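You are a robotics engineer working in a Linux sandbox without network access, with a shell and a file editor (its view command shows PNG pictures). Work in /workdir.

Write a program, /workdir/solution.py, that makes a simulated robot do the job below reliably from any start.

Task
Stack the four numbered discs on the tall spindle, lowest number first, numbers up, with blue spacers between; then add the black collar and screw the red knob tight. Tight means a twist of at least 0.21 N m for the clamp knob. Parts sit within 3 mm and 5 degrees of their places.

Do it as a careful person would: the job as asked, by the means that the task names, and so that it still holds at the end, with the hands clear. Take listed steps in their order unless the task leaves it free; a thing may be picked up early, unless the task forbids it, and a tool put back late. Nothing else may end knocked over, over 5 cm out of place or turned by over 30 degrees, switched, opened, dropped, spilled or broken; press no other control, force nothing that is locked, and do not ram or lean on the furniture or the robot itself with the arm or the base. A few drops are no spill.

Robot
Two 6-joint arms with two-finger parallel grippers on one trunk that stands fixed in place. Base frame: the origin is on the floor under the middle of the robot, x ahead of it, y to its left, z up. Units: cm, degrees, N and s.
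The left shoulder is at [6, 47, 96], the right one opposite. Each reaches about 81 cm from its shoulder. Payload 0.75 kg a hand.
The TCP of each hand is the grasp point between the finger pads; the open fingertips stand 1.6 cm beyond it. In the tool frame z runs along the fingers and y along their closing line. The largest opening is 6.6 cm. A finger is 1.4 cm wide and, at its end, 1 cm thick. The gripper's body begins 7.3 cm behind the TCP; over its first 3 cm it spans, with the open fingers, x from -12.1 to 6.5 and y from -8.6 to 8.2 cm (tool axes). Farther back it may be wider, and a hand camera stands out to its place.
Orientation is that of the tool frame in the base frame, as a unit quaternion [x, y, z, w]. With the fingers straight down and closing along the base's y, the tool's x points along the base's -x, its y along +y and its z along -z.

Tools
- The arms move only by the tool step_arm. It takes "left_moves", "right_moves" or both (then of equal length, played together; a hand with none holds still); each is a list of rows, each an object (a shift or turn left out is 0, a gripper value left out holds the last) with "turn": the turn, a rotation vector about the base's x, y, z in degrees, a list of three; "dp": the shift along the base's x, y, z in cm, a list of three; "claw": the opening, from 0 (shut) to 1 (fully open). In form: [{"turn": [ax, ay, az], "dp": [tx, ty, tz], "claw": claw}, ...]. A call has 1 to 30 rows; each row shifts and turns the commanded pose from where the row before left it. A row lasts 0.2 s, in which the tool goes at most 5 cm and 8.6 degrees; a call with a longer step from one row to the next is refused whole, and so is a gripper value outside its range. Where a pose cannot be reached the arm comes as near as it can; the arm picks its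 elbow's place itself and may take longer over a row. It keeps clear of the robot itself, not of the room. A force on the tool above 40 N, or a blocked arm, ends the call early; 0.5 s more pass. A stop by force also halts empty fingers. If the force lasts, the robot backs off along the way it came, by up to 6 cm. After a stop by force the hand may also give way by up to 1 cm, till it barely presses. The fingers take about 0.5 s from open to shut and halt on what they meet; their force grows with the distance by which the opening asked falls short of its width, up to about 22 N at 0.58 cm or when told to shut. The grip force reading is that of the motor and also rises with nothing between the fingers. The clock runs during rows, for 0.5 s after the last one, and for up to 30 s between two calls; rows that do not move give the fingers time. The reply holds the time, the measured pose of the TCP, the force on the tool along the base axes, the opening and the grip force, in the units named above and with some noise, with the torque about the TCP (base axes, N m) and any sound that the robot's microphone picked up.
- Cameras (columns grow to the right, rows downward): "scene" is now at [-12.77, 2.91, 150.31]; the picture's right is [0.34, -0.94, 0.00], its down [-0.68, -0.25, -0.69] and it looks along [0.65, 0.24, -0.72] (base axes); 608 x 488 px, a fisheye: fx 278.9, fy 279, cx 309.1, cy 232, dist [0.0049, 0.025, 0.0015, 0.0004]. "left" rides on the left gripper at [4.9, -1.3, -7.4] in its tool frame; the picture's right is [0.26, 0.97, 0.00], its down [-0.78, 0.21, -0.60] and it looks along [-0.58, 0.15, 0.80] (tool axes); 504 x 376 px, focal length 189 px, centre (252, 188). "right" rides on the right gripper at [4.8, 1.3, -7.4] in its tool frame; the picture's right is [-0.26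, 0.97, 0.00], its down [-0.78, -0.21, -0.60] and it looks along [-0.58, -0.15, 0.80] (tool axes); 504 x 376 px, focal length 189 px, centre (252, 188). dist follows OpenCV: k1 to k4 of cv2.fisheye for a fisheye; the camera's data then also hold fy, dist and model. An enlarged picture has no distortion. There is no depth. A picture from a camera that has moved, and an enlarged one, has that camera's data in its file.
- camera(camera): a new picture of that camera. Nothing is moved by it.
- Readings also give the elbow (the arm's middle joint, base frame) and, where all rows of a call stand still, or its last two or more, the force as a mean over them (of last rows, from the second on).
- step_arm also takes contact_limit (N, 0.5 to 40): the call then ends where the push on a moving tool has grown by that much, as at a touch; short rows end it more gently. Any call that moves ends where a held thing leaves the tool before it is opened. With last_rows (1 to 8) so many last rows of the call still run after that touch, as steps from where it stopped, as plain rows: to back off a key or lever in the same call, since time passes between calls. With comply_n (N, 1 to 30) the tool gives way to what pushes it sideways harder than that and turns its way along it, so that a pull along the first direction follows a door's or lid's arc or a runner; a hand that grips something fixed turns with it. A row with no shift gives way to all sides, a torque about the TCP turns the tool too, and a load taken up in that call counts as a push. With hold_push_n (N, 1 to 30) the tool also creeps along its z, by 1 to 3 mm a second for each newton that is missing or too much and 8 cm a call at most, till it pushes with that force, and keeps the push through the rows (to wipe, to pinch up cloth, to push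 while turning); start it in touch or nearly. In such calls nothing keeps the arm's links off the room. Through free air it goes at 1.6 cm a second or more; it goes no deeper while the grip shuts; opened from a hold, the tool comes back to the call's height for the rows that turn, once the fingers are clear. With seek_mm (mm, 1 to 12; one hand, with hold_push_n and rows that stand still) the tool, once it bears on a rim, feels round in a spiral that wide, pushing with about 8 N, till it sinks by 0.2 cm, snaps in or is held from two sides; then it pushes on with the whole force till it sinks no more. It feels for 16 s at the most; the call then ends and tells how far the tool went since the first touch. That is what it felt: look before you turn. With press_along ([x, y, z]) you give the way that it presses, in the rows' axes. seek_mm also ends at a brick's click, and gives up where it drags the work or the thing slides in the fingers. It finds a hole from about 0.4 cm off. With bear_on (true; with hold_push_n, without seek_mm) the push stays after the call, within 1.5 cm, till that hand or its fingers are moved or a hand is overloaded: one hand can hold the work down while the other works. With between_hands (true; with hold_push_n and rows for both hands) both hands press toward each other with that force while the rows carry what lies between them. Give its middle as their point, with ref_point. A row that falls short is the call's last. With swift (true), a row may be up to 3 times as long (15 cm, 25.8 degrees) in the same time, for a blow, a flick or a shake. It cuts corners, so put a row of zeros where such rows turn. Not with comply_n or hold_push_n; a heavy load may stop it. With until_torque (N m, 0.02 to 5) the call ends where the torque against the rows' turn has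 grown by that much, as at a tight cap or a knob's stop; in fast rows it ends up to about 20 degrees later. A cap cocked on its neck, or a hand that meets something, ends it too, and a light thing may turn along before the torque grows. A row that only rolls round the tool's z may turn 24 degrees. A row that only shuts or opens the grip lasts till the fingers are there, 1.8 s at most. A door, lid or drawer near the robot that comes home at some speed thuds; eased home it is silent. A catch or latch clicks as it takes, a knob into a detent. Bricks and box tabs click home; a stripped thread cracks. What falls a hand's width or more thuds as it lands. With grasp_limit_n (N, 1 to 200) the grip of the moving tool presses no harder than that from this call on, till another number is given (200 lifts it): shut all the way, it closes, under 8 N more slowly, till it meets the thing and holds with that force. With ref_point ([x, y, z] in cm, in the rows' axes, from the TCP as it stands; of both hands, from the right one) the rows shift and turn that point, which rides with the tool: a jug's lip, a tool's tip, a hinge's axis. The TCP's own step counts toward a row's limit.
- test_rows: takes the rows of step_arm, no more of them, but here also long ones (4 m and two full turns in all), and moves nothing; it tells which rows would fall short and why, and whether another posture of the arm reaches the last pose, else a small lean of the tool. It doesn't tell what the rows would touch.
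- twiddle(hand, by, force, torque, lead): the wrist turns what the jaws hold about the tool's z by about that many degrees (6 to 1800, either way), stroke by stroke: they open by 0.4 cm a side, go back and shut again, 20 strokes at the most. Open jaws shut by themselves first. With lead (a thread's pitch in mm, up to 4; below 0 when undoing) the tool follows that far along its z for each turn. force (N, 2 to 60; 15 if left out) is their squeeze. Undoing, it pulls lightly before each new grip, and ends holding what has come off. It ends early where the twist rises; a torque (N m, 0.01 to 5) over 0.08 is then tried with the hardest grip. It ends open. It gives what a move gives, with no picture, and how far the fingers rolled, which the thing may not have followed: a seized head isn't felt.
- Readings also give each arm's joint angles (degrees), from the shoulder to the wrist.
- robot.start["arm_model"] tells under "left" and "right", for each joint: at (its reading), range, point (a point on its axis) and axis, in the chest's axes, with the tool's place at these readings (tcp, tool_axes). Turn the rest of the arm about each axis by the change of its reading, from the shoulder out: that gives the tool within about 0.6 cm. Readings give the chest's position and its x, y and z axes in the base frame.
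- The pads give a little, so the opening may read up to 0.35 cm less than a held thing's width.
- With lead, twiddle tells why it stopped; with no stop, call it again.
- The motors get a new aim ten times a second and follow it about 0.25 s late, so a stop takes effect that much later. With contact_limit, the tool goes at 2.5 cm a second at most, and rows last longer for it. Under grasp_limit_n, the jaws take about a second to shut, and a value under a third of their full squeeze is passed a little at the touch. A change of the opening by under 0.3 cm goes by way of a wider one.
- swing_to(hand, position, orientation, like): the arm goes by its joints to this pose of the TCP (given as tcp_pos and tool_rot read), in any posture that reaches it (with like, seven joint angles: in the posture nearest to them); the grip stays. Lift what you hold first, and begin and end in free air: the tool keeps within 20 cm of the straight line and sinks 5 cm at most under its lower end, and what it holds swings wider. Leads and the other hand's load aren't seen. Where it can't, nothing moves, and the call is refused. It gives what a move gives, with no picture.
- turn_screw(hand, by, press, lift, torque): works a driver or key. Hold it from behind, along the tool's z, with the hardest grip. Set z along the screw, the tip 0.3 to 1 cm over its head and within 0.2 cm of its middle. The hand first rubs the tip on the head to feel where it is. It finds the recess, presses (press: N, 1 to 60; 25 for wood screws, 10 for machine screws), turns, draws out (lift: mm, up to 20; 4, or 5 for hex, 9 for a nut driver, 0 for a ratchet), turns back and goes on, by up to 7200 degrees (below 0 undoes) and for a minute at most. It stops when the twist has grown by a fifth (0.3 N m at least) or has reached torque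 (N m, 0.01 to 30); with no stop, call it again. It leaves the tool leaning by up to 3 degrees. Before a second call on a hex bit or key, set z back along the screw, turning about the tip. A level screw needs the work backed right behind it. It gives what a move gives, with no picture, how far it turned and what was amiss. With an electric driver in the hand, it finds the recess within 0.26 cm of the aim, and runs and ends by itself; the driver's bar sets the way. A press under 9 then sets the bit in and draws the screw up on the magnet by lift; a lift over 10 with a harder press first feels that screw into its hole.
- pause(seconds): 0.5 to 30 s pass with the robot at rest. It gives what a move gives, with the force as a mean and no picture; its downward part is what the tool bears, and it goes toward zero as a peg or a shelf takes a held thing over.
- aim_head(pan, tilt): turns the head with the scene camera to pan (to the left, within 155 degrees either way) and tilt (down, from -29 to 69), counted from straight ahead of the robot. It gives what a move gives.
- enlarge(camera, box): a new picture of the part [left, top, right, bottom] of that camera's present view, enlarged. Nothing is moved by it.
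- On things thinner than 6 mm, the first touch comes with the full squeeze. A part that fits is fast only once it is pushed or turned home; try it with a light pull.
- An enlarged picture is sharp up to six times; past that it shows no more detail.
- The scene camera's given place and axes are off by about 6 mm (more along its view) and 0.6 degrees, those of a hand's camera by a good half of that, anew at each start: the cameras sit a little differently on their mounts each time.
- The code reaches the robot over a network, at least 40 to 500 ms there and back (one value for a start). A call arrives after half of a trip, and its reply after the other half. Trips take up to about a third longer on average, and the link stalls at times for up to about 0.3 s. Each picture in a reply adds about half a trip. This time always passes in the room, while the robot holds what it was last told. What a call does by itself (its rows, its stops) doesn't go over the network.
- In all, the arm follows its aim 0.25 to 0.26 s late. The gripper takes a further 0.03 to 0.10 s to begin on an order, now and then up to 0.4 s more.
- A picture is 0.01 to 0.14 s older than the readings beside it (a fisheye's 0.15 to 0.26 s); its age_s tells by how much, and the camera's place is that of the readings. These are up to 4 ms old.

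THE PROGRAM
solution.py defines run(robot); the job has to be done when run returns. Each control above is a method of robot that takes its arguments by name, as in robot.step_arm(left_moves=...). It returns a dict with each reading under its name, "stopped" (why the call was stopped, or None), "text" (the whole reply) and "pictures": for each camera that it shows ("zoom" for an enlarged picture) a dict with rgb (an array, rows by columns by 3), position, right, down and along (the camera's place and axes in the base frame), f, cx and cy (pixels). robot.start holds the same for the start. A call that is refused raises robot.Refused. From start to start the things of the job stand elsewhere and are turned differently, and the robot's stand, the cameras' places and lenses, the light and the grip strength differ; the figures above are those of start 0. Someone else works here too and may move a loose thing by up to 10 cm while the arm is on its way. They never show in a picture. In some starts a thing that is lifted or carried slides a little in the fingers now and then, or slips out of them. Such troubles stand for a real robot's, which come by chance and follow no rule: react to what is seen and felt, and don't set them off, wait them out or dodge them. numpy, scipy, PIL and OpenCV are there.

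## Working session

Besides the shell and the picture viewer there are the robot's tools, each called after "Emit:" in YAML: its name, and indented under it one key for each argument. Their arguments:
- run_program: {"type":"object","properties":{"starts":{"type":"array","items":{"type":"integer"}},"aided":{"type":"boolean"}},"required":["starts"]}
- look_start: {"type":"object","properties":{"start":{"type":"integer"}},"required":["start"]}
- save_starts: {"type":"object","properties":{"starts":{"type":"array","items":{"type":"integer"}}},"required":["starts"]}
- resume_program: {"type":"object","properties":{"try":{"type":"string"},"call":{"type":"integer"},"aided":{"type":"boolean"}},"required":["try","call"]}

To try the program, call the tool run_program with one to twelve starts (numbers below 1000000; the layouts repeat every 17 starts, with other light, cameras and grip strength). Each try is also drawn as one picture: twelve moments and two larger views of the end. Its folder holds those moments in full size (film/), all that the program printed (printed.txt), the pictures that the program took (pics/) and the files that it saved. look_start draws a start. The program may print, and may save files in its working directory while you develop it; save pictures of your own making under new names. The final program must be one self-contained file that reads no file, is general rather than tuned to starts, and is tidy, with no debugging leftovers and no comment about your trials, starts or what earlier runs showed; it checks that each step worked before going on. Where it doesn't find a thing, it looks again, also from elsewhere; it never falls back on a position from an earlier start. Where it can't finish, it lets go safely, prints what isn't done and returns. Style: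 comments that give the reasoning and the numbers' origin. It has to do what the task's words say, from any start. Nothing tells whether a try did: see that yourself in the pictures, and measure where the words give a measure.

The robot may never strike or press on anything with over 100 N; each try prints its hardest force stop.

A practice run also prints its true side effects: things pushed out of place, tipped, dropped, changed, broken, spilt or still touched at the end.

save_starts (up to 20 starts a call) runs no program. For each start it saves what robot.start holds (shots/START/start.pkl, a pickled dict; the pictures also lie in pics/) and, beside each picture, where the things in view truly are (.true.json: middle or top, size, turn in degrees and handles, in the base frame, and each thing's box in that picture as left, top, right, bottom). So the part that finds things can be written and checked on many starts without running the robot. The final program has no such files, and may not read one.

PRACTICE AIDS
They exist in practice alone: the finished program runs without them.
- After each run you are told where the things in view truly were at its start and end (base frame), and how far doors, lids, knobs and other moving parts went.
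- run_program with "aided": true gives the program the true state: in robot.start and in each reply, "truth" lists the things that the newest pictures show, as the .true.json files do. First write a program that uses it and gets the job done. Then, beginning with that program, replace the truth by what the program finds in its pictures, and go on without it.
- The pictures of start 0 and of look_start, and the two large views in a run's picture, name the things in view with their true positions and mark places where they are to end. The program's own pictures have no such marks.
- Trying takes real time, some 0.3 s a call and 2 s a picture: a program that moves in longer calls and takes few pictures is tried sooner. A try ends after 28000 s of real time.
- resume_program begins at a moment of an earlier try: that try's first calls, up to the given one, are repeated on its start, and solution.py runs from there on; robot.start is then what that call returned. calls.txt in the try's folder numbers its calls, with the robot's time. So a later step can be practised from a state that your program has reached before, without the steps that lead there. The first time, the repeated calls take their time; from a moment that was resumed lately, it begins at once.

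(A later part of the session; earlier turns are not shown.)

```bash
cd /workdir && cat src/c_*.py src/d_*.py
```

```text
# ---------------------------------------------------------------- the bench and what stands on it

# The fixture's dimensions, measured in pictures. Places count from the foot of the spindle, on the table.
TABLE = 80.0
SLOTS, SLOT, TABLE_END = np.arange(-7.48, 13, 5), 0.78, 37.5
PLATE = np.array([3.8, 3.21, 0.6])                 # the spindle's foot: half length, half width, height
POST, POST_TOP, ROD, ROD_TOP = 1.6, 5.5, 0.24, 15.4     # radius and top of the shoulder and of the rod
RACKS = np.array([[x, y, 5.75] for x in (-3.0, 9.0) for y in (13.88, 27.38)])    # the discs' middles
RADIUS = {"disc": 5.25, "spacer": 1.6, "collar": 2.2, "knob": 1.6}
HEIGHT = {"disc": 0.6, "spacer": 1.8, "collar": 1.2, "knob": 2.1}
COUNTS = {"spacer": 3, "collar": 1, "knob": 1}

# The hand as spheres (x, y, z, radius) in tool axes. A finger's y counts from its pad.
FINGER = np.array([[s * x, r, z, r] for s in (-1, 1) for x, z, r in (
    (0.2, 1.1, 0.5), (0.25, 0.3, 0.55), (0.35, -0.6, 0.65), (0.45, -1.6, 0.8), (0.8, -2.8, 1.1), (1.2, -4.5, 1.6),
    (1.2, -6.2, 1.6))])
BODY = np.array([[x, y, -8.9, 1.7] for x in (-0.9, 0.9) for y in np.linspace(-7.1, 7.1, 9)]            # rail
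                + [[-9.3, 0, -10.7, 3.4], [-5, 0, -12.5, 2.2], [5.2, 0, -8.8, 2.3]]                    # housing, camera
                + [[0, 0, z, 3.2] for z in (-12.5, -16, -20)])                                         # wrist
MARGIN = 4.0        # kept in swings, where the arm trails its aim by up to 2 cm


def block(low, high):
    return np.add(low, high) / 2, np.subtract(high, low) / 2, None


def drum(centre, radius, length, axis=2):
    return centre, np.array([radius, length / 2]), axis


def distance(points, solid):
    """From points to a block or drum; negative inside."""
    centre, half, axis = solid
    d = np.abs(points - centre)
    if axis is not None:
        d = np.stack([np.hypot(d[..., axis - 1], d[..., axis - 2]), d[..., axis]], -1)
    d = d - half
    return np.linalg.norm(np.maximum(d, 0), axis=-1) + np.minimum(d.max(-1), 0)


def hull(solid):
    """Points whose convex hull is the solid."""
    centre, half, axis = solid
    if axis is None:
        return centre + half * grid([-1, 1], [-1, 1], [-1, 1])
    along = np.eye(3)[axis]
    return np.vstack([circle(centre + s * half[1] * along, along, half[0], 20)[0] for s in (-1, 1)])


def spheres(arm, q, width, loaded=True):
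    """Spheres that cover the arm in that posture (the fingers' come first), and what it holds."""
    p, R, elbow = arm.true(q)
    finger = FINGER + [0, width / 2, 0, 0]
    hand = np.vstack([finger, finger * [1, -1, 1, 1], BODY] + ([arm.held.balls()] if loaded and arm.held else []))
    links = np.vstack([np.linspace(p - HAND * R[:, 2], elbow, 7)[1:], np.linspace(elbow, arm.shoulder, 7)[1:4]])
    return np.vstack([np.c_[p + hand[:, :3] @ R.T, hand[:, 3]], np.c_[links, np.full(len(links), 3.5)]])


# A straight path through poses, begun in posture q; gap is its least clearance.
Way = collections.namedtuple("Way", "merit gap q poses")


def best(ways):
    return max(filter(None, ways), key=lambda way: way.merit, default=None)


class Thing:
    def __init__(self, kind, centre, axis=2):
        self.kind, self.centre, self.number = kind, np.array(centre, float), None
        self.axis = axis                            # 0 for a disc that stands on edge in its rack
        self.home = self.centre.copy()              # where it was found; for a disc, its rack
        self.place = self.up = None                 # its middle and that side in tool axes, while it is held

    def balls(self):
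        """Spheres that cover it while it is held, in tool axes."""
        radius, ball = RADIUS[self.kind], max(HEIGHT[self.kind] / 2, 1)
        return np.insert(circle(self.place, self.up, radius - 0.8 * ball, int(4 * radius))[0], 3, ball, axis=1)

    def pose(self, centre, bearing):
        """The tool's pose that holds it face up with its middle there, turned about the vertical by the bearing."""
        R = about("z", bearing) @ frame(self.up, [0.3, 0.7, 0.6]).T
        return centre - R @ self.place, R

    def solid(self):
        return drum(self.centre, RADIUS[self.kind], HEIGHT[self.kind], self.axis)

    def __str__(self):
        return self.kind if self.number is None else f"{self.kind} {self.number}"


class Room:
    """Where things are, and how the arms get about between them."""

    def __init__(self, link):
        self.link = link
        self.left, self.right = Arm(link, "left"), Arm(link, "right")
        self.foot = None        # of the spindle
        self.loose = []         # things in the racks or on the table
        self.stack = []         # things on the spindle

    def other(self, arm):
        return self.left if arm is self.right else self.right

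    def top(self):
        return self.foot[2] + POST_TOP + sum(HEIGHT[thing.kind] for thing in self.stack)

    def racks(self):
        """Each rack is a flange with two walls on it."""
        return [block(place - [half, 4.1, 0], place + [half, 4.1, height])
                for place in self.foot + RACKS * [1, 1, 0] for half, height in ((1.9, 0.4), (1.0, 2.8))]

    def spindle(self):
        return [block(self.foot - PLATE * [1, 1, 0], self.foot + PLATE),
                drum(self.foot + Z * POST_TOP / 2, POST, POST_TOP), drum(self.foot + Z * ROD_TOP / 2, ROD, ROD_TOP)]

    def things(self, but=None):
        return [thing.solid() for thing in self.loose + self.stack if thing is not but]

    def furniture(self):
        platform = block([-50, -70, 0], [18, 70, 83.3])     # the robot's own
        if self.foot is None:
            return [platform, block([18, -100, 0], [100, 100, 97]), block([62, -100, 0], [100, 100, 200])]
        # Behind the slotted table stand a laptop and a test rig; the rig's button box lies a little nearer.
        return [platform, block(self.foot + [29, -100, 0], self.foot + [100, 100, 100]),
                block(self.foot + [23, -49, 0], self.foot + [40, -35, 7])] + self.racks() + self.spindle()

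    def gaps(self, arm, path, width, working=None):
        """The arm's distance from everything else, for each posture of a path.

        When it is working on a thing, that thing does not count, and the fingers may come close to what lies under it.
        """
        balls = np.array([spheres(arm, q, width, not working) for q in path])
        points = balls[..., :3]
        level = min(arm.true(q)[0][2] for q in path) if self.stack else 0
        under = [thing for thing in self.stack if thing.centre[2] < level and thing is not working]
        floor = np.min([points[..., 2] - TABLE] + [distance(points, thing.solid()) for thing in under], 0)
        if working:     # heights are known best, so a gap to what lies underneath counts threefold
            floor = 3 * floor - 2 * balls[..., 3]
            floor[:, :2 * len(FINGER)] = np.inf
        solids = self.furniture() + [thing.solid() for thing in self.loose + self.stack if thing not in under + [working]]
        other = self.other(arm)
        theirs = spheres(other, other.joints(), other.width(), not working)
        apart = (cdist(points.reshape(-1, 3), theirs[:, :3]) - theirs[:, 3]).min(1).reshape(floor.shape)
        return (np.min([floor, apart] + [distance(points, solid) for solid in solids], 0) - balls[..., 3]).min(1)

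    def way(self, arm, poses, width, working):
        """The best Way to go straight through the poses (TCP, axes), or None. A flawless one has a merit of about 2."""
        ways = []
        for q in arm.postures(*poses[0]):
            path = [q]
            for pose in poses[1:]:
                path = path and arm.line(path[-1], *pose, 2.0, before=path[:-1])
            # With the wrist or the elbow nearly straight, small moves of the tool need large ones of two joints. The
            # elbow scatters by 0.15 degrees when it reads 70, by 0.4 at 39 and by 0.8 at 28.
            elbow, wrist = np.abs(path)[:, [2, 4]].min(0) if path else (0, 0)
            if wrist > 12:
                gap = self.gaps(arm, path, width, working).min()
                merit = min(5 * gap - 1.6, gap, 1.5 + gap / 4, 2.5) - max(35 - wrist, 0) / 20 - max(55 - elbow, 0) / 12
                merit -= 1.5 * sum(np.abs(path - snag).max(1).min() < 15 for snag in arm.snags)
                ways.append(Way(merit - np.abs(q - arm.joints()).sum() / 1000 - abs(q[3]) / 400, gap, q, poses))
        return best(ways)

    def passable(self, arm, a, b):
        """Whether a swing from posture a to b is clear, and one that swing_to accepts."""
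        path = np.linspace(a, b, 3 + int(np.abs(b - a).max() / 4))
        tcp = np.array([arm.forward(q)[0] for q in path])
        chord = np.linspace(tcp[0], tcp[-1], 20)
        if cdist(tcp, chord).min(1).max() > 18 or tcp[:, 2].min() < chord[:, 2].min() - 4:
            return False
        gap = self.gaps(arm, path, arm.width())
        # An end that lies within the margin has to be left briskly.
        ends = [gap[k] - 0.3 + 0.25 * np.linalg.norm(tcp - tcp[k], axis=1) for k in (0, -1)]
        return np.all(gap > np.minimum(MARGIN, np.minimum(*ends)))

    def routes(self, arm, start, goal):
        """Clear routes as lists of postures: the direct one, then by way of one or two raised postures."""
        if self.passable(arm, start, goal):
            yield [goal]
        vias = start + RANDOM.uniform(size=(150, 1)) * (goal - start) + [0, -12, -3, 0, 0, 0]
        vias = np.clip(vias + RANDOM.normal(size=vias.shape) * [12, 12, 15, 20, 20, 20], LOW, HIGH)
        vias = vias[self.gaps(arm, vias, arm.width()) > MARGIN + 1]
        out, back = [], []
        for via in sorted(vias, key=lambda q: np.linalg.norm(q - start) + np.linalg.norm(q - goal)):
            leaves, arrives = self.passable(arm, start, via), self.passable(arm, via, goal)
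            if leaves and arrives:
                yield [via, goal]
            out += [via] * int(leaves)
            back += [via] * int(arrives)
        for a, b in itertools.islice(itertools.product(out[:15], back[:15]), 200):
            if self.passable(arm, a, b):
                yield [a, b, goal]

    def travel(self, arm, goal):
        arm.leave()
        for _ in range(4):
            start = arm.joints()
            for route in self.routes(arm, start, goal):
                try:
                    for q in route:
                        arm.check(arm.swing_to(q))
                    return
                except self.link.robot.Refused:
                    if np.abs(arm.joints() - start).max() > 1:
                        break
        raise Trouble(f"the {arm.name} arm finds no clear way")

    def park(self, arm):
        """Upright beside its shoulder, where it hides nothing from the scene camera."""
        goal = np.array([0.0, -50, 120, 0, 100, 0])
        if np.abs(arm.joints() - goal).max() > 5:
            self.travel(arm, goal)


# ---------------------------------------------------------------- seeing

# The scene camera's stated errors: 0.6 degrees, and 0.6 cm or somewhat more.
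SCENE_SPREAD = np.diag([0.7] * 3 + [0.8] * 3)
# Measured in enlargements: heights of the ends of a thing's widest part, from its middle; radius of its bore's mouth.
RIMS = {"disc": (-0.25, 0.25), "spacer": (-0.85, 0.85), "collar": (-0.55, 0.55), "knob": (-0.27, 0.62)}
BORES = {"disc": 0.28, "collar": 0.41}
LEAST = {"disc": 0.33, "spacer": 0.4, "collar": 0.15, "knob": 0.4}
LABEL = 3.55        # the number's height above a racked disc's middle
FONTS = cv2.FONT_HERSHEY_SIMPLEX, cv2.FONT_HERSHEY_COMPLEX      # without and with serifs
LAST=[]; DBG=[]


def fingers(p, R, width, margin):
    """Corner points of the two wedge-shaped fingers."""
    corners = np.array([[x * (half + margin), width / 2 + y, z] for x in (-1, 1)
                        for half, thick, z in ((0.47, 0.2, 1.6 + margin), (2.7, 3.2, -4.5), (2.7, 3.2, -7))
                        for y in (-margin, thick + margin)])
    return [p + corners * [1, s, 1] @ R.T for s in (-1, 1)]


def slot_score(view, room, blur):
    """A function that rates camera corrections: dark lines where the slots show, and none where they are covered."""
    points = room.foot + grid(SLOTS, np.arange(-45, TABLE_END + 8, 1.2), [0])
    points = points[np.abs(view.ray(view.project(points)) @ view.R[:, 2]) > 0.4]
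    bare = view.but(tone=np.zeros((2000, 2000), np.float32), centre=np.array([1000, 1000]), f=min(view.f, 600))
    covered = ~bare.without(map(hull, room.racks() + room.spindle()[:1])).shows(points)
    weight = np.where(covered | (points[:, 1] > room.foot[1] + TABLE_END), -1.5, 1)
    weight *= bare.without(map(hull, room.things() + room.spindle()[1:])).shows(points)
    points, weight = points[weight != 0].astype(np.float32), weight[weight != 0]
    pixels = view.scale(room.foot + [0, 10, 0])
    size = 2 * int(max(1.2 * pixels, 9)) + 1
    dark = cv2.morphologyEx(view.whole, cv2.MORPH_BLACKHAT, cv2.getStructuringElement(cv2.MORPH_ELLIPSE, (size, size)))
    dark = cv2.GaussianBlur(np.minimum(dark / 0.3, 1), (0, 0), blur) - 0.3 + 0 * view.tone

    def score(by):
        q = (points - (view.C + by[:, None, 3:]).astype(np.float32)) @ (rot(by[:, :3]) @ view.R).astype(np.float32)
        return np.nan_to_num(sample(dark, view.centre + view.f * q[..., :2] / np.maximum(q[..., 2:], 1e-3))) @ weight
    return score


def arc(view, centre):
    """The edge of a racked disc's face, which looks dark, as far as it stands out of the rack."""
    out = X * np.sign(view.C[0] - centre[0])
    points, tangents = circle(centre + out * HEIGHT["disc"] / 2, out, RADIUS["disc"] - 0.08)
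    free = points[:, 2] > TABLE + 3.5
    return points[free], tangents[free]


def landmarks(view, room):
    """The fixture's edges that the view should show, as (points, tangents, sign): slots first."""
    foot, ys = room.foot, (-45, TABLE_END - 1)
    slots = join(*[segment(foot + [x - s * SLOT / 2, ys[s < 0], 0], foot + [x - s * SLOT / 2, ys[s > 0], 0], 80)
                   for x in SLOTS for s in (1, -1)])
    # The foot's straight sides, anticlockwise, short of its round corners.
    plate = join(*[segment(foot + PLATE * [a + 0.75 * b, b - 0.75 * a, 1], foot + PLATE * [a - 0.75 * b, b + 0.75 * a, 1], 14)
                   for a, b in ((1, 0), (0, 1), (-1, 0), (0, -1))])
    end = join(*[segment(foot + [x + 1, TABLE_END, 0], foot + [x + 4, TABLE_END, 0], 6) for x in SLOTS[:-1]])
    things = room.things() + room.racks()
    curves = [(slots, -1, things + room.spindle()), (plate, -1, things + room.spindle()[1:]), (end, 0, things)]
    for disc in room.loose:
        if disc.kind == "disc" and disc.axis == 0:
            nearer = [s for s in room.things(disc) if np.linalg.norm(s[0] - view.C) < np.linalg.norm(disc.centre - view.C)]
            if abs(unit(view.C - disc.centre)[0]) > 0.2:    # seen edge-on, face and rim run together
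                curves.append((arc(view, disc.centre), 1, nearer))
    seen = []
    for (points, tangents), sign, solids in curves:
        keep = view.without(map(hull, solids)).shows(points) & (view.f / np.linalg.norm(points - view.C, axis=1) > 3.5)
        seen.append((points[keep], tangents[keep], sign))
    return seen


def locate(view, room, spread):
    """The camera's correction against the fixture (a Fit), or None if the picture does not bear it out."""
    start = None
    if np.linalg.norm(spread[:3]) > 0.8:
        start = search([slot_score(view, room, blur) for blur in (4, 3, 2, 1.5, 1.5, 1.5)], spread)
    curves = landmarks(view if start is None else view.moved(start), room)
    fit = fit_edges(lambda by: [(view.moved(by), *curve) for curve in curves], spread, (5, 3, 2), start)
    wanted = np.array([len(points) for points, _, _ in curves])
    # Slots alone would fit just as well one slot over, or anywhere along them.
    if fit.hits[0] > max(0.55 * wanted[0], 40) and fit.hits[1:].sum() > max(0.35 * wanted[1:].sum(), 10):
        return fit
    return None


def find_shift(view, room):
    """How far the fixture stands from where the room has it, to a centimetre: its lines are slid over the picture."""
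    shifts = grid(np.arange(-14, 14, 0.25), np.arange(-22, 22, 0.5), [0])
    score = slot_score(view, room, 1.5)(np.c_[0 * shifts, -shifts])
    for points, tangents, sign in landmarks(view, room)[1:]:
        score += sign * np.clip(view.contrast(points + shifts[:, None], tangents, 3), -0.3, 0.3).sum(1) / 0.3
    return shifts[score.argmax()]


def tinted(view, kind):
    """The picture in a tone in which that kind of thing is dark."""
    if kind in ("disc", "collar"):
        return view
    red, green, blue = np.log(cv2.GaussianBlur(view.rgb, (0, 0), 0.8) + 20).transpose(2, 0, 1)
    return view.but(tone=(red - blue if kind == "spacer" else green - red) + 0 * view.tone)


def outline(view, kind, centre, face, n):
    """The edges of a thing as (points, tangents, sign), for one middle or many; face is its side toward the camera."""
    out, tangents = circle(np.zeros(3), face, 1, n)
    rim = centre[..., None, :] + RADIUS[kind] * out
    wall = ((view.C - rim) * out).sum(-1, keepdims=True) > 0        # where its wall shows, the lower rim bounds it
    curves = [(rim + np.where(wall, *RIMS[kind]) * face, tangents, int(kind != "disc"))]    # steel mirrors: any tone
    if kind in BORES:       # these two have no colour, but a black bore
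        points, tangents = circle(HEIGHT[kind] / 2 * face, face, BORES[kind], n // 3)
        curves.append((centre[..., None, :] + points, tangents, 1))
    return curves


def rate(view, kind, centres, face, n=30, widths=(0.05, 0.15)):
    """How well each of these middles suits the picture: 1 for a clear edge all round, near and farther from it."""
    scores = []
    for points, tangents, sign in outline(view, kind, centres, face, n):
        for width in widths:
            rise = view.contrast(points, tangents, max(width * view.scale(centres.mean(0)), 1.5))
            scores.append(np.clip(rise if sign else np.abs(rise), -0.25, 0.25) / 0.25)
    return np.concatenate(scores, -1).mean(-1)


def measure(view, kind, centres, face, shift, turn=np.eye(3) / 100):
    """The middle and face of a thing, begun from the best of the middles offered; None if it is not there.

    The columns of shift and turn say how far it may be expected to lie from that, and which way.
    """
    view = tinted(view, kind)
    scores = rate(view, kind, centres, face)
    LAST[:]=[scores.max()]
    if scores.max() < LEAST[kind]:
        return None
    start, pixels = centres[scores.argmax()], view.scale(centres[scores.argmax()])
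    fit = fit_edges(lambda by: [(view, *curve) for curve in outline(view, kind, start + by[3:], rot(by[:3]) @ face, 60)],
                    block_diag(turn, shift), np.maximum(pixels * np.array([0.2, 0.1, 0.06]), [3, 2.5, 2]),
                    noise=max(0.4, pixels / 80))
    LAST[:]=scores.max(),*fit.hits,view.shows(outline(view,kind,start,face,60)[0][0]).sum()
    # Glare can wipe out half of the 60 points; but holes in the rig's base plate pass for the collar with 20 of them.
    return (start + fit.x[3:], rot(fit.x[:3]) @ face) if fit.hits[0] >= (28 if kind == "collar" else 18) else None


def around(centre, axes, reach, step):
    """A grid of places about a centre, spanned by the columns of axes."""
    return centre + grid(*[np.arange(-reach, reach + 1e-6, step)] * axes.shape[1]) @ axes.T


def standing(view, kind, places):
    """The middles of all things of a kind that stand on any of these places."""
    centres, found = places + Z * HEIGHT[kind] / 2, []
    centres = centres[view.shows(centres + Z * HEIGHT[kind] / 2)]
    scores = rate(tinted(view, kind), kind, centres, Z, 15, [0.3]) if len(centres) else np.zeros(1)
    for _ in range(COUNTS[kind] + 5):
        if scores.max() < 0.28:
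            break
        centre = centres[scores.argmax()]
        seen = measure(view, kind, around(centre, np.eye(3, 2), 0.6, 0.1), Z, np.diag([0.5, 0.5, 0.02]))
        DBG.append((kind,centre,scores.max(),list(LAST),seen))
        found += [seen[0]] if seen else []
        scores[np.linalg.norm(centres - centre, axis=1) < 1.8 * RADIUS[kind]] = 0
    return found


def glyph(ink):
    """A digit cut to its bounds and brought to one size, with zero mean and unit length."""
    x, y, w, h = cv2.boundingRect((ink > 0.5).astype(np.uint8))
    small = cv2.GaussianBlur(cv2.resize(ink[y:y + h, x:x + w], (16, 24), interpolation=cv2.INTER_AREA), (0, 0), 1)
    return unit((small - small.mean()).ravel())


def read_number(view, disc):
    """The number on a racked disc; None unless all its digits are clear."""
    across, up = np.meshgrid(np.arange(-2.4, 2.4, 0.025), np.arange(1.8, -1.8, -0.025))
    points = disc.centre - X * HEIGHT["disc"] / 2 - across[..., None] * Y + (LABEL + up[..., None]) * Z
    patch = np.nan_to_num(sample(view.rgb.mean(2), view.project(points))).astype(np.uint8)
    _, white = cv2.threshold(patch, 0, 1, cv2.THRESH_OTSU)
    # Digits are the dark islands of the right height (about 1.2 cm) in the white label.
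    _, islands, boxes, _ = cv2.connectedComponentsWithStats(1 - white, connectivity=4)
    digits = [k for k in np.argsort(boxes[:, 0]) if 30 < boxes[k, 3] < 70 and 8 < boxes[k, 2] < 60]
    text = ""
    for k in digits:
        ink, scores = glyph((islands == k).astype(np.float32)), {}
        for digit, font, weight in itertools.product("0123456789", FONTS, (7, 10)):
            model = cv2.putText(np.zeros((110, 110), np.uint8), digit, (20, 85), font, 3, 1, weight)
            scores[digit] = max(scores.get(digit, -1), ink @ glyph(model.astype(np.float32)))
        text += max(scores, key=scores.get) if max(scores.values()) > 0.6 else "?"
    return int(text) if text.isdigit() else None


class Eyes:
    """Takes pictures and gives them their true camera poses."""

    def __init__(self, room):
        self.room, self.link = room, room.link
        self.correction = np.zeros(6)       # of the scene camera's pose
        start = self.link.robot.start
        self.lenses = dict(start["pictures"])
        self.mounts = {}                    # each hand camera's place and axes in tool axes
        for arm in (room.left, room.right):
            view, (p, R) = View(start["pictures"][arm.name]), arm.read()
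            self.mounts[arm.name] = (view.C - p) @ R, R.T @ view.R

    def aim_head(self, pan, tilt):
        self.link.call("aim_head", pan=pan, tilt=tilt)
        self.lenses["scene"] = self.link.call("camera", camera="scene")["pictures"]["scene"]

    def take(self, name, C, R, points):
        """The camera's picture, enlarged to show the points if there are any."""
        if points is None:
            return self.link.call("camera", camera=name)["pictures"][name]
        lens = self.lenses[name]
        d = (points - C) @ R
        r = np.hypot(d[:, 0], d[:, 1]) + 1e-9
        angle = np.arctan2(r, d[:, 2])
        if "dist" in lens:
            off = angle * np.polyval(np.r_[lens["dist"][::-1], 1], angle ** 2)
        else:
            off = np.tan(np.minimum(angle, 1.2))
        uv = [lens["cx"], lens["cy"]] + lens["f"] * d[:, :2] * (off / r)[:, None]
        size = np.array(lens["rgb"].shape[1::-1])
        half = np.clip(np.ptp(uv, axis=0) / 2, size[0] / 14, size / 2)      # sharpness ends at six times
        middle = np.clip((uv.min(0) + uv.max(0)) / 2, half, size - half)
        box = [int(v) for v in np.r_[middle - half, middle + half]]
        return self.link.call("enlarge", camera=name, box=box)["pictures"]["zoom"]

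    def scene(self, points):
        """An enlargement from the scene camera that shows those points."""
        lens = View(self.lenses["scene"]).moved(self.correction)
        return View(self.take("scene", lens.C, lens.R, points)).moved(self.correction)

    def hand(self, arm, points=None):
        """A picture from the arm's camera."""
        (p, R), (place, axes) = arm.read(), self.mounts[arm.name]
        C, axes = arm.camera(arm.joints(), (p + R @ place, R @ axes))
        view = View(self.take(arm.name, C, axes, points))
        C, axes = arm.camera(arm.joints(), (view.C, view.R))
        return view.but(C=C, R=axes, given=(view.C, view.R))

    def sight(self, arm):
        """A picture from an empty hand, which goes into the arm's calibration; None if the fixture does not show."""
        view, q = self.hand(arm), arm.joints()
        view = view.without(fingers(*arm.pose(), arm.width(), 0.5))
        for _ in range(2):      # the search is a random one
            fit = locate(view, self.room, arm.camera_spread(q, view.given))
            if fit:
                view = view.moved(fit.x)
                arm.calibrate(q, view.given, view.C, view.R, fit.covariance)
                return view
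        return None
```

```bash
cd /workdir && cat src/e_*.py src/f_*.py
```

```text
# ---------------------------------------------------------------- finding things

# The part of the bench that is searched, from the spindle's foot: front edge to laptop, far right to left end.
BENCH = np.array([[-10, -50], [26, TABLE_END - 1]])
# (bearing from the shoulder's side, lean, roll) of the calibration views. Rolls part the camera's mounting from the
# joints' errors, and leans part the joints from each other.
LOOKOUTS = [(0, 20, 0), (0, 20, -90), (0, 20, 90), (0, 20, 160), (45, 50, 180), (20, 35, 60), (-35, 50, 0),
            (-60, 45, 90)]


def cube(centre, half):
    return hull(block(centre - half, centre + half))


class Finder:
    """Keeps the room's picture of where things are in line with what the cameras show."""

    def __init__(self, room):
        self.room, self.eyes = room, Eyes(room)

    def fixture(self):
        """Find the spindle and the racks, correct the scene camera against them, and read the discs' numbers."""
        room, eyes = self.room, self.eyes
        room.loose = []
        for pan, tilt in ((-3, 52), (-12, 46), (8, 58)):    # first at the middle of where the hands can reach
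            eyes.aim_head(pan, tilt)
            room.foot = np.array([40.0, -10.0, TABLE])
            room.loose = [Thing("disc", centre, axis=0) for centre in room.foot + RACKS]
            shift = find_shift(eyes.scene(grid([20, 68], [-55, 38], [TABLE])), room)
            room.foot += shift
            room.loose = [Thing("disc", centre, axis=0) for centre in room.foot + RACKS]
            fit = locate(eyes.scene(room.foot + grid([-12, 18], [-12, TABLE_END], [0, 12])), room, SCENE_SPREAD)
            if fit:
                eyes.correction = fit.x
                return
        raise Trouble("the spindle and the four racked discs are not to be seen")

    def numbers(self):
        discs = [thing for thing in self.room.loose if thing.kind == "disc"]
        for disc in discs:
            label = disc.centre + LABEL * Z
            reading = read_number(self.eyes.scene(cube(label, 3)), disc)
            for arm in (self.room.left, self.room.right):
                if reading is None and self.look_from(arm, label, 0, 50, 0):
                    reading = read_number(self.eyes.hand(arm, cube(label, 3)), disc)
                    self.room.park(arm)
            disc.number = reading
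        numbers = {disc.number for disc in discs}
        if None in numbers or len(numbers) < len(discs):
            raise Trouble("the discs' numbers cannot be read")
        return sorted(discs, key=lambda disc: disc.number)

    def look_from(self, arm, target, bearing, lean, roll):
        """Point the tool at a target from about 22 cm off, leaning more if need be. False if it cannot be done."""
        bearing = np.degrees(np.arctan2(*(target - arm.shoulder)[1::-1])) + arm.side * bearing
        for more, away in itertools.product((0, 10, 20, 30), (22, 26, 30)):
            R = frame(-Z, heading(bearing + 90)) @ about("y", -lean - more) @ about("z", roll)
            options = [q for q in arm.postures(target - away * R[:, 2], R)
                       if abs(q[4]) > 12 and self.room.gaps(arm, [q], OPEN)[0] > MARGIN]
            if options:
                with contextlib.suppress(Trouble):
                    self.room.travel(arm, min(options, key=lambda q: np.abs(q - arm.joints()).sum()))
                    return True
        return False

    def calibrate(self, arm, target):
        """Look at the fixture from all round; the pictures also show parts that the discs hide from the head."""
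        for lookout in LOOKOUTS * 2:
            if len(arm.sightings) < len(LOOKOUTS) and self.look_from(arm, self.room.foot + target, *lookout):
                self.search(self.eyes.sight(arm), self.missing())
        self.room.park(arm)
        if len(arm.sightings) < 5:
            raise Trouble(f"the {arm.name} camera does not find the fixture")

    def missing(self):
        known = [thing.kind for thing in self.room.loose + self.room.stack]
        return [kind for kind, count in COUNTS.items() if known.count(kind) < count]

    def uncovered(self, view):
        """The picture without the fixture and the discs, whose dark sides and bores could pass for the collar."""
        room = self.room
        discs = [thing.solid() for thing in room.loose + room.stack if thing.kind == "disc" or thing in room.stack]
        return view.without(map(hull, discs + room.racks() + room.spindle()))

    def search(self, view, kinds):
        """Add the small parts of these kinds that the picture shows on the bench."""
        if view is None:
            return
        room, view = self.room, self.uncovered(view)
        places = room.foot + grid(*[np.arange(low, high, 0.4) for low, high in BENCH.T], [0])
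        places = places[view.f / np.linalg.norm(places - view.C, axis=1) > 4.5]     # pixels to a centimetre
        for kind in kinds:
            for centre in standing(view, kind, places):
                if all(np.linalg.norm(centre - thing.centre) > 2.5 for thing in room.loose):
                    room.loose.append(Thing(kind, centre))

    def survey(self):
        """Find the small parts anew, as they may have been moved. Those hidden from the head are kept for now."""
        room = self.room
        for arm in (room.right, room.left):
            room.park(arm)
        before, room.loose = room.loose, [thing for thing in room.loose if thing.kind == "disc"]
        for y in np.linspace(BENCH[0, 1], BENCH[1, 1] - 35, 3):
            view = self.eyes.scene(room.foot + grid(BENCH[:, 0], [y, y + 35], [0]))
            self.search(view, COUNTS)
            before = [thing for thing in before if not self.uncovered(view).shows(hull(thing.solid())).all()]
        for thing in before:
            if thing.kind in self.missing():
                room.loose.append(thing)

    def parts(self, kind):
        """The loose parts of a kind; if the head sees none, the hands go looking all over the bench."""
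        room = self.room
        self.survey()
        for y, x in itertools.product((20, 2, -16, -36), (-3, 14)):
            if any(thing.kind == kind for thing in room.loose):
                break
            target = room.foot + [x, y, 0]
            arm = room.left if target[1] > 0 else room.right
            room.park(room.other(arm))
            if self.look_from(arm, target, 0, 10, 0):
                self.search(self.eyes.hand(arm).without(fingers(*arm.pose(), arm.width(), 0.5)), [kind])
        parts = [thing for thing in room.loose if thing.kind == kind]
        if not parts:
            raise Trouble(f"no {kind} is to be seen")
        return parts

    def in_rack(self, disc):
        """Whether the disc stands in its rack. It may have rolled along the slot; its place is corrected for that."""
        room, rack = self.room, disc.home
        nearer = [thing.solid() for thing in room.loose + room.stack if thing.centre[0] < rack[0] - 1]
        view = self.eyes.scene(cube(rack, 9)).without(map(hull, nearer))
        shifts = np.arange(-4, 4, 0.05)[:, None] * Y
        points, tangents = arc(view, rack)
        rises = [view.contrast(points + shifts[:, None], tangents, width * view.scale(rack)) for width in (0.1, 0.2)]
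        scores = np.clip(rises, -0.3, 0.3).mean((0, 2)) / 0.3      # 0.8 or more for a disc, under 0.3 for an empty rack
        if scores.max() > 0.5:
            disc.centre = rack + shifts[scores.argmax()]
        return scores.max() > 0.5

    def on_table(self, arm, thing):
        """Correct a small part's place with the hand that comes for it."""
        seen = measure(self.eyes.hand(arm, cube(thing.centre, 3)), thing.kind,
                       around(thing.centre, np.eye(3, 2), 1, 0.07), Z, np.diag([0.5, 0.5, 0.02]))
        if seen is None:
            self.room.loose.remove(thing)
            arm.snags.append(arm.joints())      # it may only be glare that hides it from here
            raise Trouble(f"the {thing} is no longer where it was seen")
        thing.centre = seen[0]

    def in_hand(self, arm):
        """Measure how the thing lies in the fingers now, for it may have slid between the pads."""
        thing, (p, R) = arm.held, arm.pose()
        centre, face = p + R @ thing.place, R @ thing.up
        places = around(centre, R[:, ::2], 1.5, 0.06)
        if thing.kind == "disc":    # its own camera sees it edge-on; its height follows from the pads'
            seen = measure(self.eyes.scene(cube(centre, 4)), "disc", places, face, R * [0.5, 0.01, 0.5])
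        else:
            seen = measure(self.eyes.hand(arm, cube(centre, 2.5)), thing.kind, places, face,
                           R * [0.5, 0.1, 0.5], R * [0.1, 1, 0.1])
        if seen:
            thing.place, thing.up = (seen[0] - p) @ R, seen[1] @ R
        return seen is not None

    def height_on_rod(self, kind, low, high):
        """The height of the underside of a thing of that kind on the rod, between these bounds; or None."""
        for arm in (self.room.right, self.room.left):
            self.room.park(arm)
        centres = np.array([[*self.room.foot[:2], z + HEIGHT[kind] / 2] for z in np.arange(low, high, 0.05)])
        view = self.eyes.scene(np.vstack([cube(centres[0], 4), cube(centres[-1], 4)]))
        seen = measure(view, kind, centres, Z, np.diag([0.04, 0.04, 0.5]))
        return seen and seen[0][2] - HEIGHT[kind] / 2


# ---------------------------------------------------------------- choosing grips and paths

DEEP = 4.2          # TCP to a held disc's middle: the fingertips then stay 1 cm clear of a spacer under it
DISC_OPENING = 3.0
PLAY = 1.1          # by which the fingers open beyond a small part
SEATED = 0.45       # the knob drops this far over the rod's tip before its thread takes
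HANDOVER = np.array([33.0, 0, 108])     # in easy reach of both hands, and above everything on the table
BEARINGS = range(0, 360, 10)
# The fingers' leans out of the vertical on a small part. With one below 0 the camera hangs under the hand, and sees the
# part too flat to measure it as well as the rod asks for.
LEANS = (0, 15, 30, 45)
ALL_LEANS = LEANS + (-15, -30, -45)
FAIR = 0.3          # the merit of a way with 1 cm to spare and some drawback
GRAZE = -0.3        # the spheres stand out of the hand by more than this, so such a gap still does as a last resort
Plan = collections.namedtuple("Plan", "merit arm lean way")


def opening(thing):
    return DISC_OPENING if thing.kind == "disc" else 2 * RADIUS[thing.kind] + PLAY


def suppose(thing, lean):
    """Set how a small part will lie in leaning fingers, whose tips end 0.25 cm above its underside."""
    sine, cosine = np.sin(np.radians(lean)), np.cos(np.radians(lean))
    reach = (HEIGHT[thing.kind] / 2 - 0.25 - 0.5 * abs(sine)) / cosine
    thing.place, thing.up = (1.6 - reach) * Z, sine * X - cosine * Z


def worse(way, by):
    return way and way._replace(merit=way.merit - by)


class Planner:
    def __init__(self, room):
        self.room = room

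    def rack_way(self, arm, disc, centre):
        """How to come down on the rim of a disc that is racked there, or to put the held one there."""
        ways = []
        for lean, side, share in itertools.product(range(0, 66, 5), (1, -1), (1, 0.6, 0.2)):
            R = frame(about("x", -arm.side * lean) @ -Z, side * X)
            # Pointing past the disc's middle (a share under 1), the hand clears a neighbour or the rod better.
            p = centre + (-R @ disc.place if arm.held else DEEP * about("x", -arm.side * lean * share) @ Z)
            way = self.room.way(arm, [(p + 7 * Z, R), (p, R)], DISC_OPENING, disc)
            ways.append(worse(way, lean / 100 + (1 - share)))
        return best(ways)

    def offer_way(self, disc):
        """Where the left hand holds a disc out, upright, and how it draws back."""
        ways = []
        for lean in (55, 70, 85):
            R = frame(about("x", -lean) @ -Z, -X * np.sign(disc.up[1]))
            p = HANDOVER - R @ disc.place
            way = self.room.way(self.room.left, [(p, R), (p - 7 * R[:, 2], R)], DISC_OPENING, disc)
            ways.append(worse(way, max(3.4 - p[1] + HANDOVER[1], 0)))      # its fingers well on its own side
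        return best(ways)

    def take_way(self, centre, face, disc):
        """How the right hand comes for the other side of that disc."""
        ways = []
        for lean, side in itertools.product((55, 70, 85), (1, -1)):
            toward = about("x", lean) @ -Z
            R = frame(toward - face * (toward @ face), side * face)
            p = centre - DEEP * R[:, 2]
            ways.append(self.room.way(self.room.right, [(p - 8 * R[:, 2], R), (p, R)], DISC_OPENING, disc))
        return best(ways)

    def table_way(self, arm, thing, centre):
        """How to come down on a small part that stands there, or to set it down there."""
        ways = []
        for bearing in BEARINGS:
            p, R = thing.pose(centre, bearing)
            ways.append(self.room.way(arm, [(p - 6 * R[:, 2] + Z, R), (p, R)], opening(thing), thing))
        return best(ways)

    def rod_way(self, arm, thing):
        """How to lower a thing over the rod, as far as the hand can go with it, and to draw the hand away."""
        room, ways, half = self.room, [], HEIGHT[thing.kind] / 2
        if thing.kind == "disc":
            # The finger under it needs room above the stack, and the hand's rail, 8.6 below the TCP, above the table
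            # or a part on it.
            lows = [(max(room.top() + 0.5, TABLE + 9.5 + lift), lift) for lift in (0, 1.5, 2.5)]
        else:       # the rod's tip must stay short of the palm
            lows = [(max(room.top() + 0.15, TABLE + 7), 0)]
        for (low, lift), bearing in itertools.product(lows, BEARINGS):
            p, R = thing.pose(room.foot * [1, 1, 0] + half * Z, bearing)
            poses = [(p + (TABLE + ROD_TOP + 3) * Z, R), (p + low * Z, R)]
            if thing.kind == "disc":
                back = poses[1][0] - (RADIUS["disc"] + 3.2 - thing.place[2]) * R[:, 2]
                poses += [(back, R), (back + 6 * Z, R)]
            way = room.way(arm, poses, opening(thing), thing)
            hidden = thing.kind == "disc" and R[0, 2] > 0.3      # the arm would come between it and the scene camera
            ways.append(worse(way, 0.5 * lift + 2.5 * hidden))
        return best(ways)

    def grips(self, leans):
        """Grips on a small part as (drawback, arm, lean); first upright fingers, and the arm on the spindle's side."""
        grips = [(max(lean / 60, -lean / 30) + 0.3 * (arm is self.room.left), arm, lean)
                 for arm in (self.room.right, self.room.left) for lean in leans]
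        return sorted(grips, key=lambda grip: grip[0])

    def choose(self, thing, leans, *planners):
        """The Plan whose grip suits all these planners best, with the first one's way; or None."""
        plan = None
        for drawback, arm, lean in self.grips(leans):
            if plan and plan.merit > 1.8 - drawback:
                break
            suppose(thing, lean)
            ways = list(itertools.takewhile(lambda way: way and way.gap > GRAZE, (find(arm) for find in planners)))
            if len(ways) == len(planners):
                plan = best([plan, Plan(min(way.merit for way in ways) - drawback, arm, lean, ways[0])])
        if plan:
            suppose(thing, plan.lean)
        return plan

    def carry(self, thing, *centres):
        """The Plan to take a small part up, and to set it down at these places."""
        return self.choose(thing, ALL_LEANS, *[functools.partial(self.table_way, thing=thing, centre=centre)
                                               for centre in (thing.centre, *centres)])

    def direct(self, thing, centre, leans=LEANS):
        """The Plan to fetch a small part from there and put it straight on the rod."""
        return self.choose(thing, leans, functools.partial(self.table_way, thing=thing, centre=centre),
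                           functools.partial(self.rod_way, thing=thing))

    def relay(self, thing, least=-np.inf):
        """A spot from which a small part can well go onto the rod, and a Plan above that merit to take it there."""
        first = self.carry(thing)
        if not first or first.merit < least:
            return None
        spots = [spot for spot in self.free_spots(thing) if np.linalg.norm(spot - first.arm.shoulder) < 69]
        options = []
        for spot in spots[::1 + len(spots) // 25]:
            onward = self.direct(thing, spot)
            plan = onward and onward.merit > least and self.carry(thing, spot)
            if plan and plan.merit > least:
                options.append((min(onward.merit, FAIR) + min(plan.merit, first.merit - 0.3, FAIR), spot, plan))
                if onward.merit > FAIR and plan.merit > min(first.merit - 0.5, FAIR):
                    break
        return max(options, key=lambda option: option[0])[1:] if options else None

    def hemmed_in(self, thing):
        """Whether a small part will be hard to get at once the discs have gone from the racks to the spindle."""
        if np.linalg.norm(thing.centre - self.room.foot) > 15:
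            return False
        later = Planner(copy.copy(self.room))
        later.room.loose = [other for other in self.room.loose if other.kind != "disc"]
        later.room.stack = [Thing("disc", self.room.foot + (POST_TOP + 0.3 + 2.4 * k) * Z) for k in range(4)]
        now, then = self.carry(thing), later.carry(thing)
        return now and (not then or then.merit < min(now.merit - 0.5, FAIR))

    def free_racks(self):
        return [rack for rack in self.room.foot + RACKS if all(distance(rack, solid) > 0 for solid in self.room.things())]

    def free_spots(self, thing):
        """Middles for a small part to stand at, clear of all else; first those beyond the hand that brings a disc."""
        room = self.room
        spots = room.foot + grid(np.arange(-7.5, 14, 3.5), np.arange(-36, 34, 3), [HEIGHT[thing.kind] / 2])
        gap = np.min([distance(spots, solid) for solid in room.things(thing) + room.furniture()], 0)
        return sorted(spots[gap > RADIUS[thing.kind] + 2], key=lambda spot: np.linalg.norm(spot - room.foot - [0, -29, 0]))

    def stroke(self, knob):
        """The arm, its postures 6 degrees apart for a long clockwise stroke round the knob, and its way to their middle.

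        Upright fingers only roll. Where the arm is too short for them they lean, and the whole hand goes round.
        """
        room, strokes = self.room, []
        for drawback, arm, lean in self.grips(ALL_LEANS):
            suppose(knob, lean)
            runs = []
            for bearing in range(720, 0, -6):
                # Near a straight elbow or wrist the joints' scatter would strain the grip.
                for q in arm.postures(*knob.pose(knob.centre, bearing)):
                    if q[2] > 44 and abs(q[4]) > 25 and abs(q[5]) < 150:
                        going = [run for run in runs if np.abs(run[-1] - q).max() < 10]
                        going[0].append(q) if going else runs.append([q])
            for run in sorted(runs, key=len)[-1:]:
                run = run[max(len(run) - 31, 0) // 2:][:31]        # one call's worth, from the middle
                p, R, _ = arm.true(run[len(run) // 2])
                above = p - 4.5 * R[:, 2], R
                out = arm.line(run[len(run) // 2], *above, 2.0)
                gap = room.gaps(arm, run + out, opening(knob), knob).min() if out else 0
                if gap > 1 and len(run) > 6:
                    way = Way(min(len(run), 20) / 10 - drawback, gap, out[-1], [above, (p, R)])
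                    strokes.append((arm, run, way))
        if not strokes:
            raise Trouble("no arm has room to turn the knob")
        return max(strokes, key=lambda stroke: stroke[2].merit)
```

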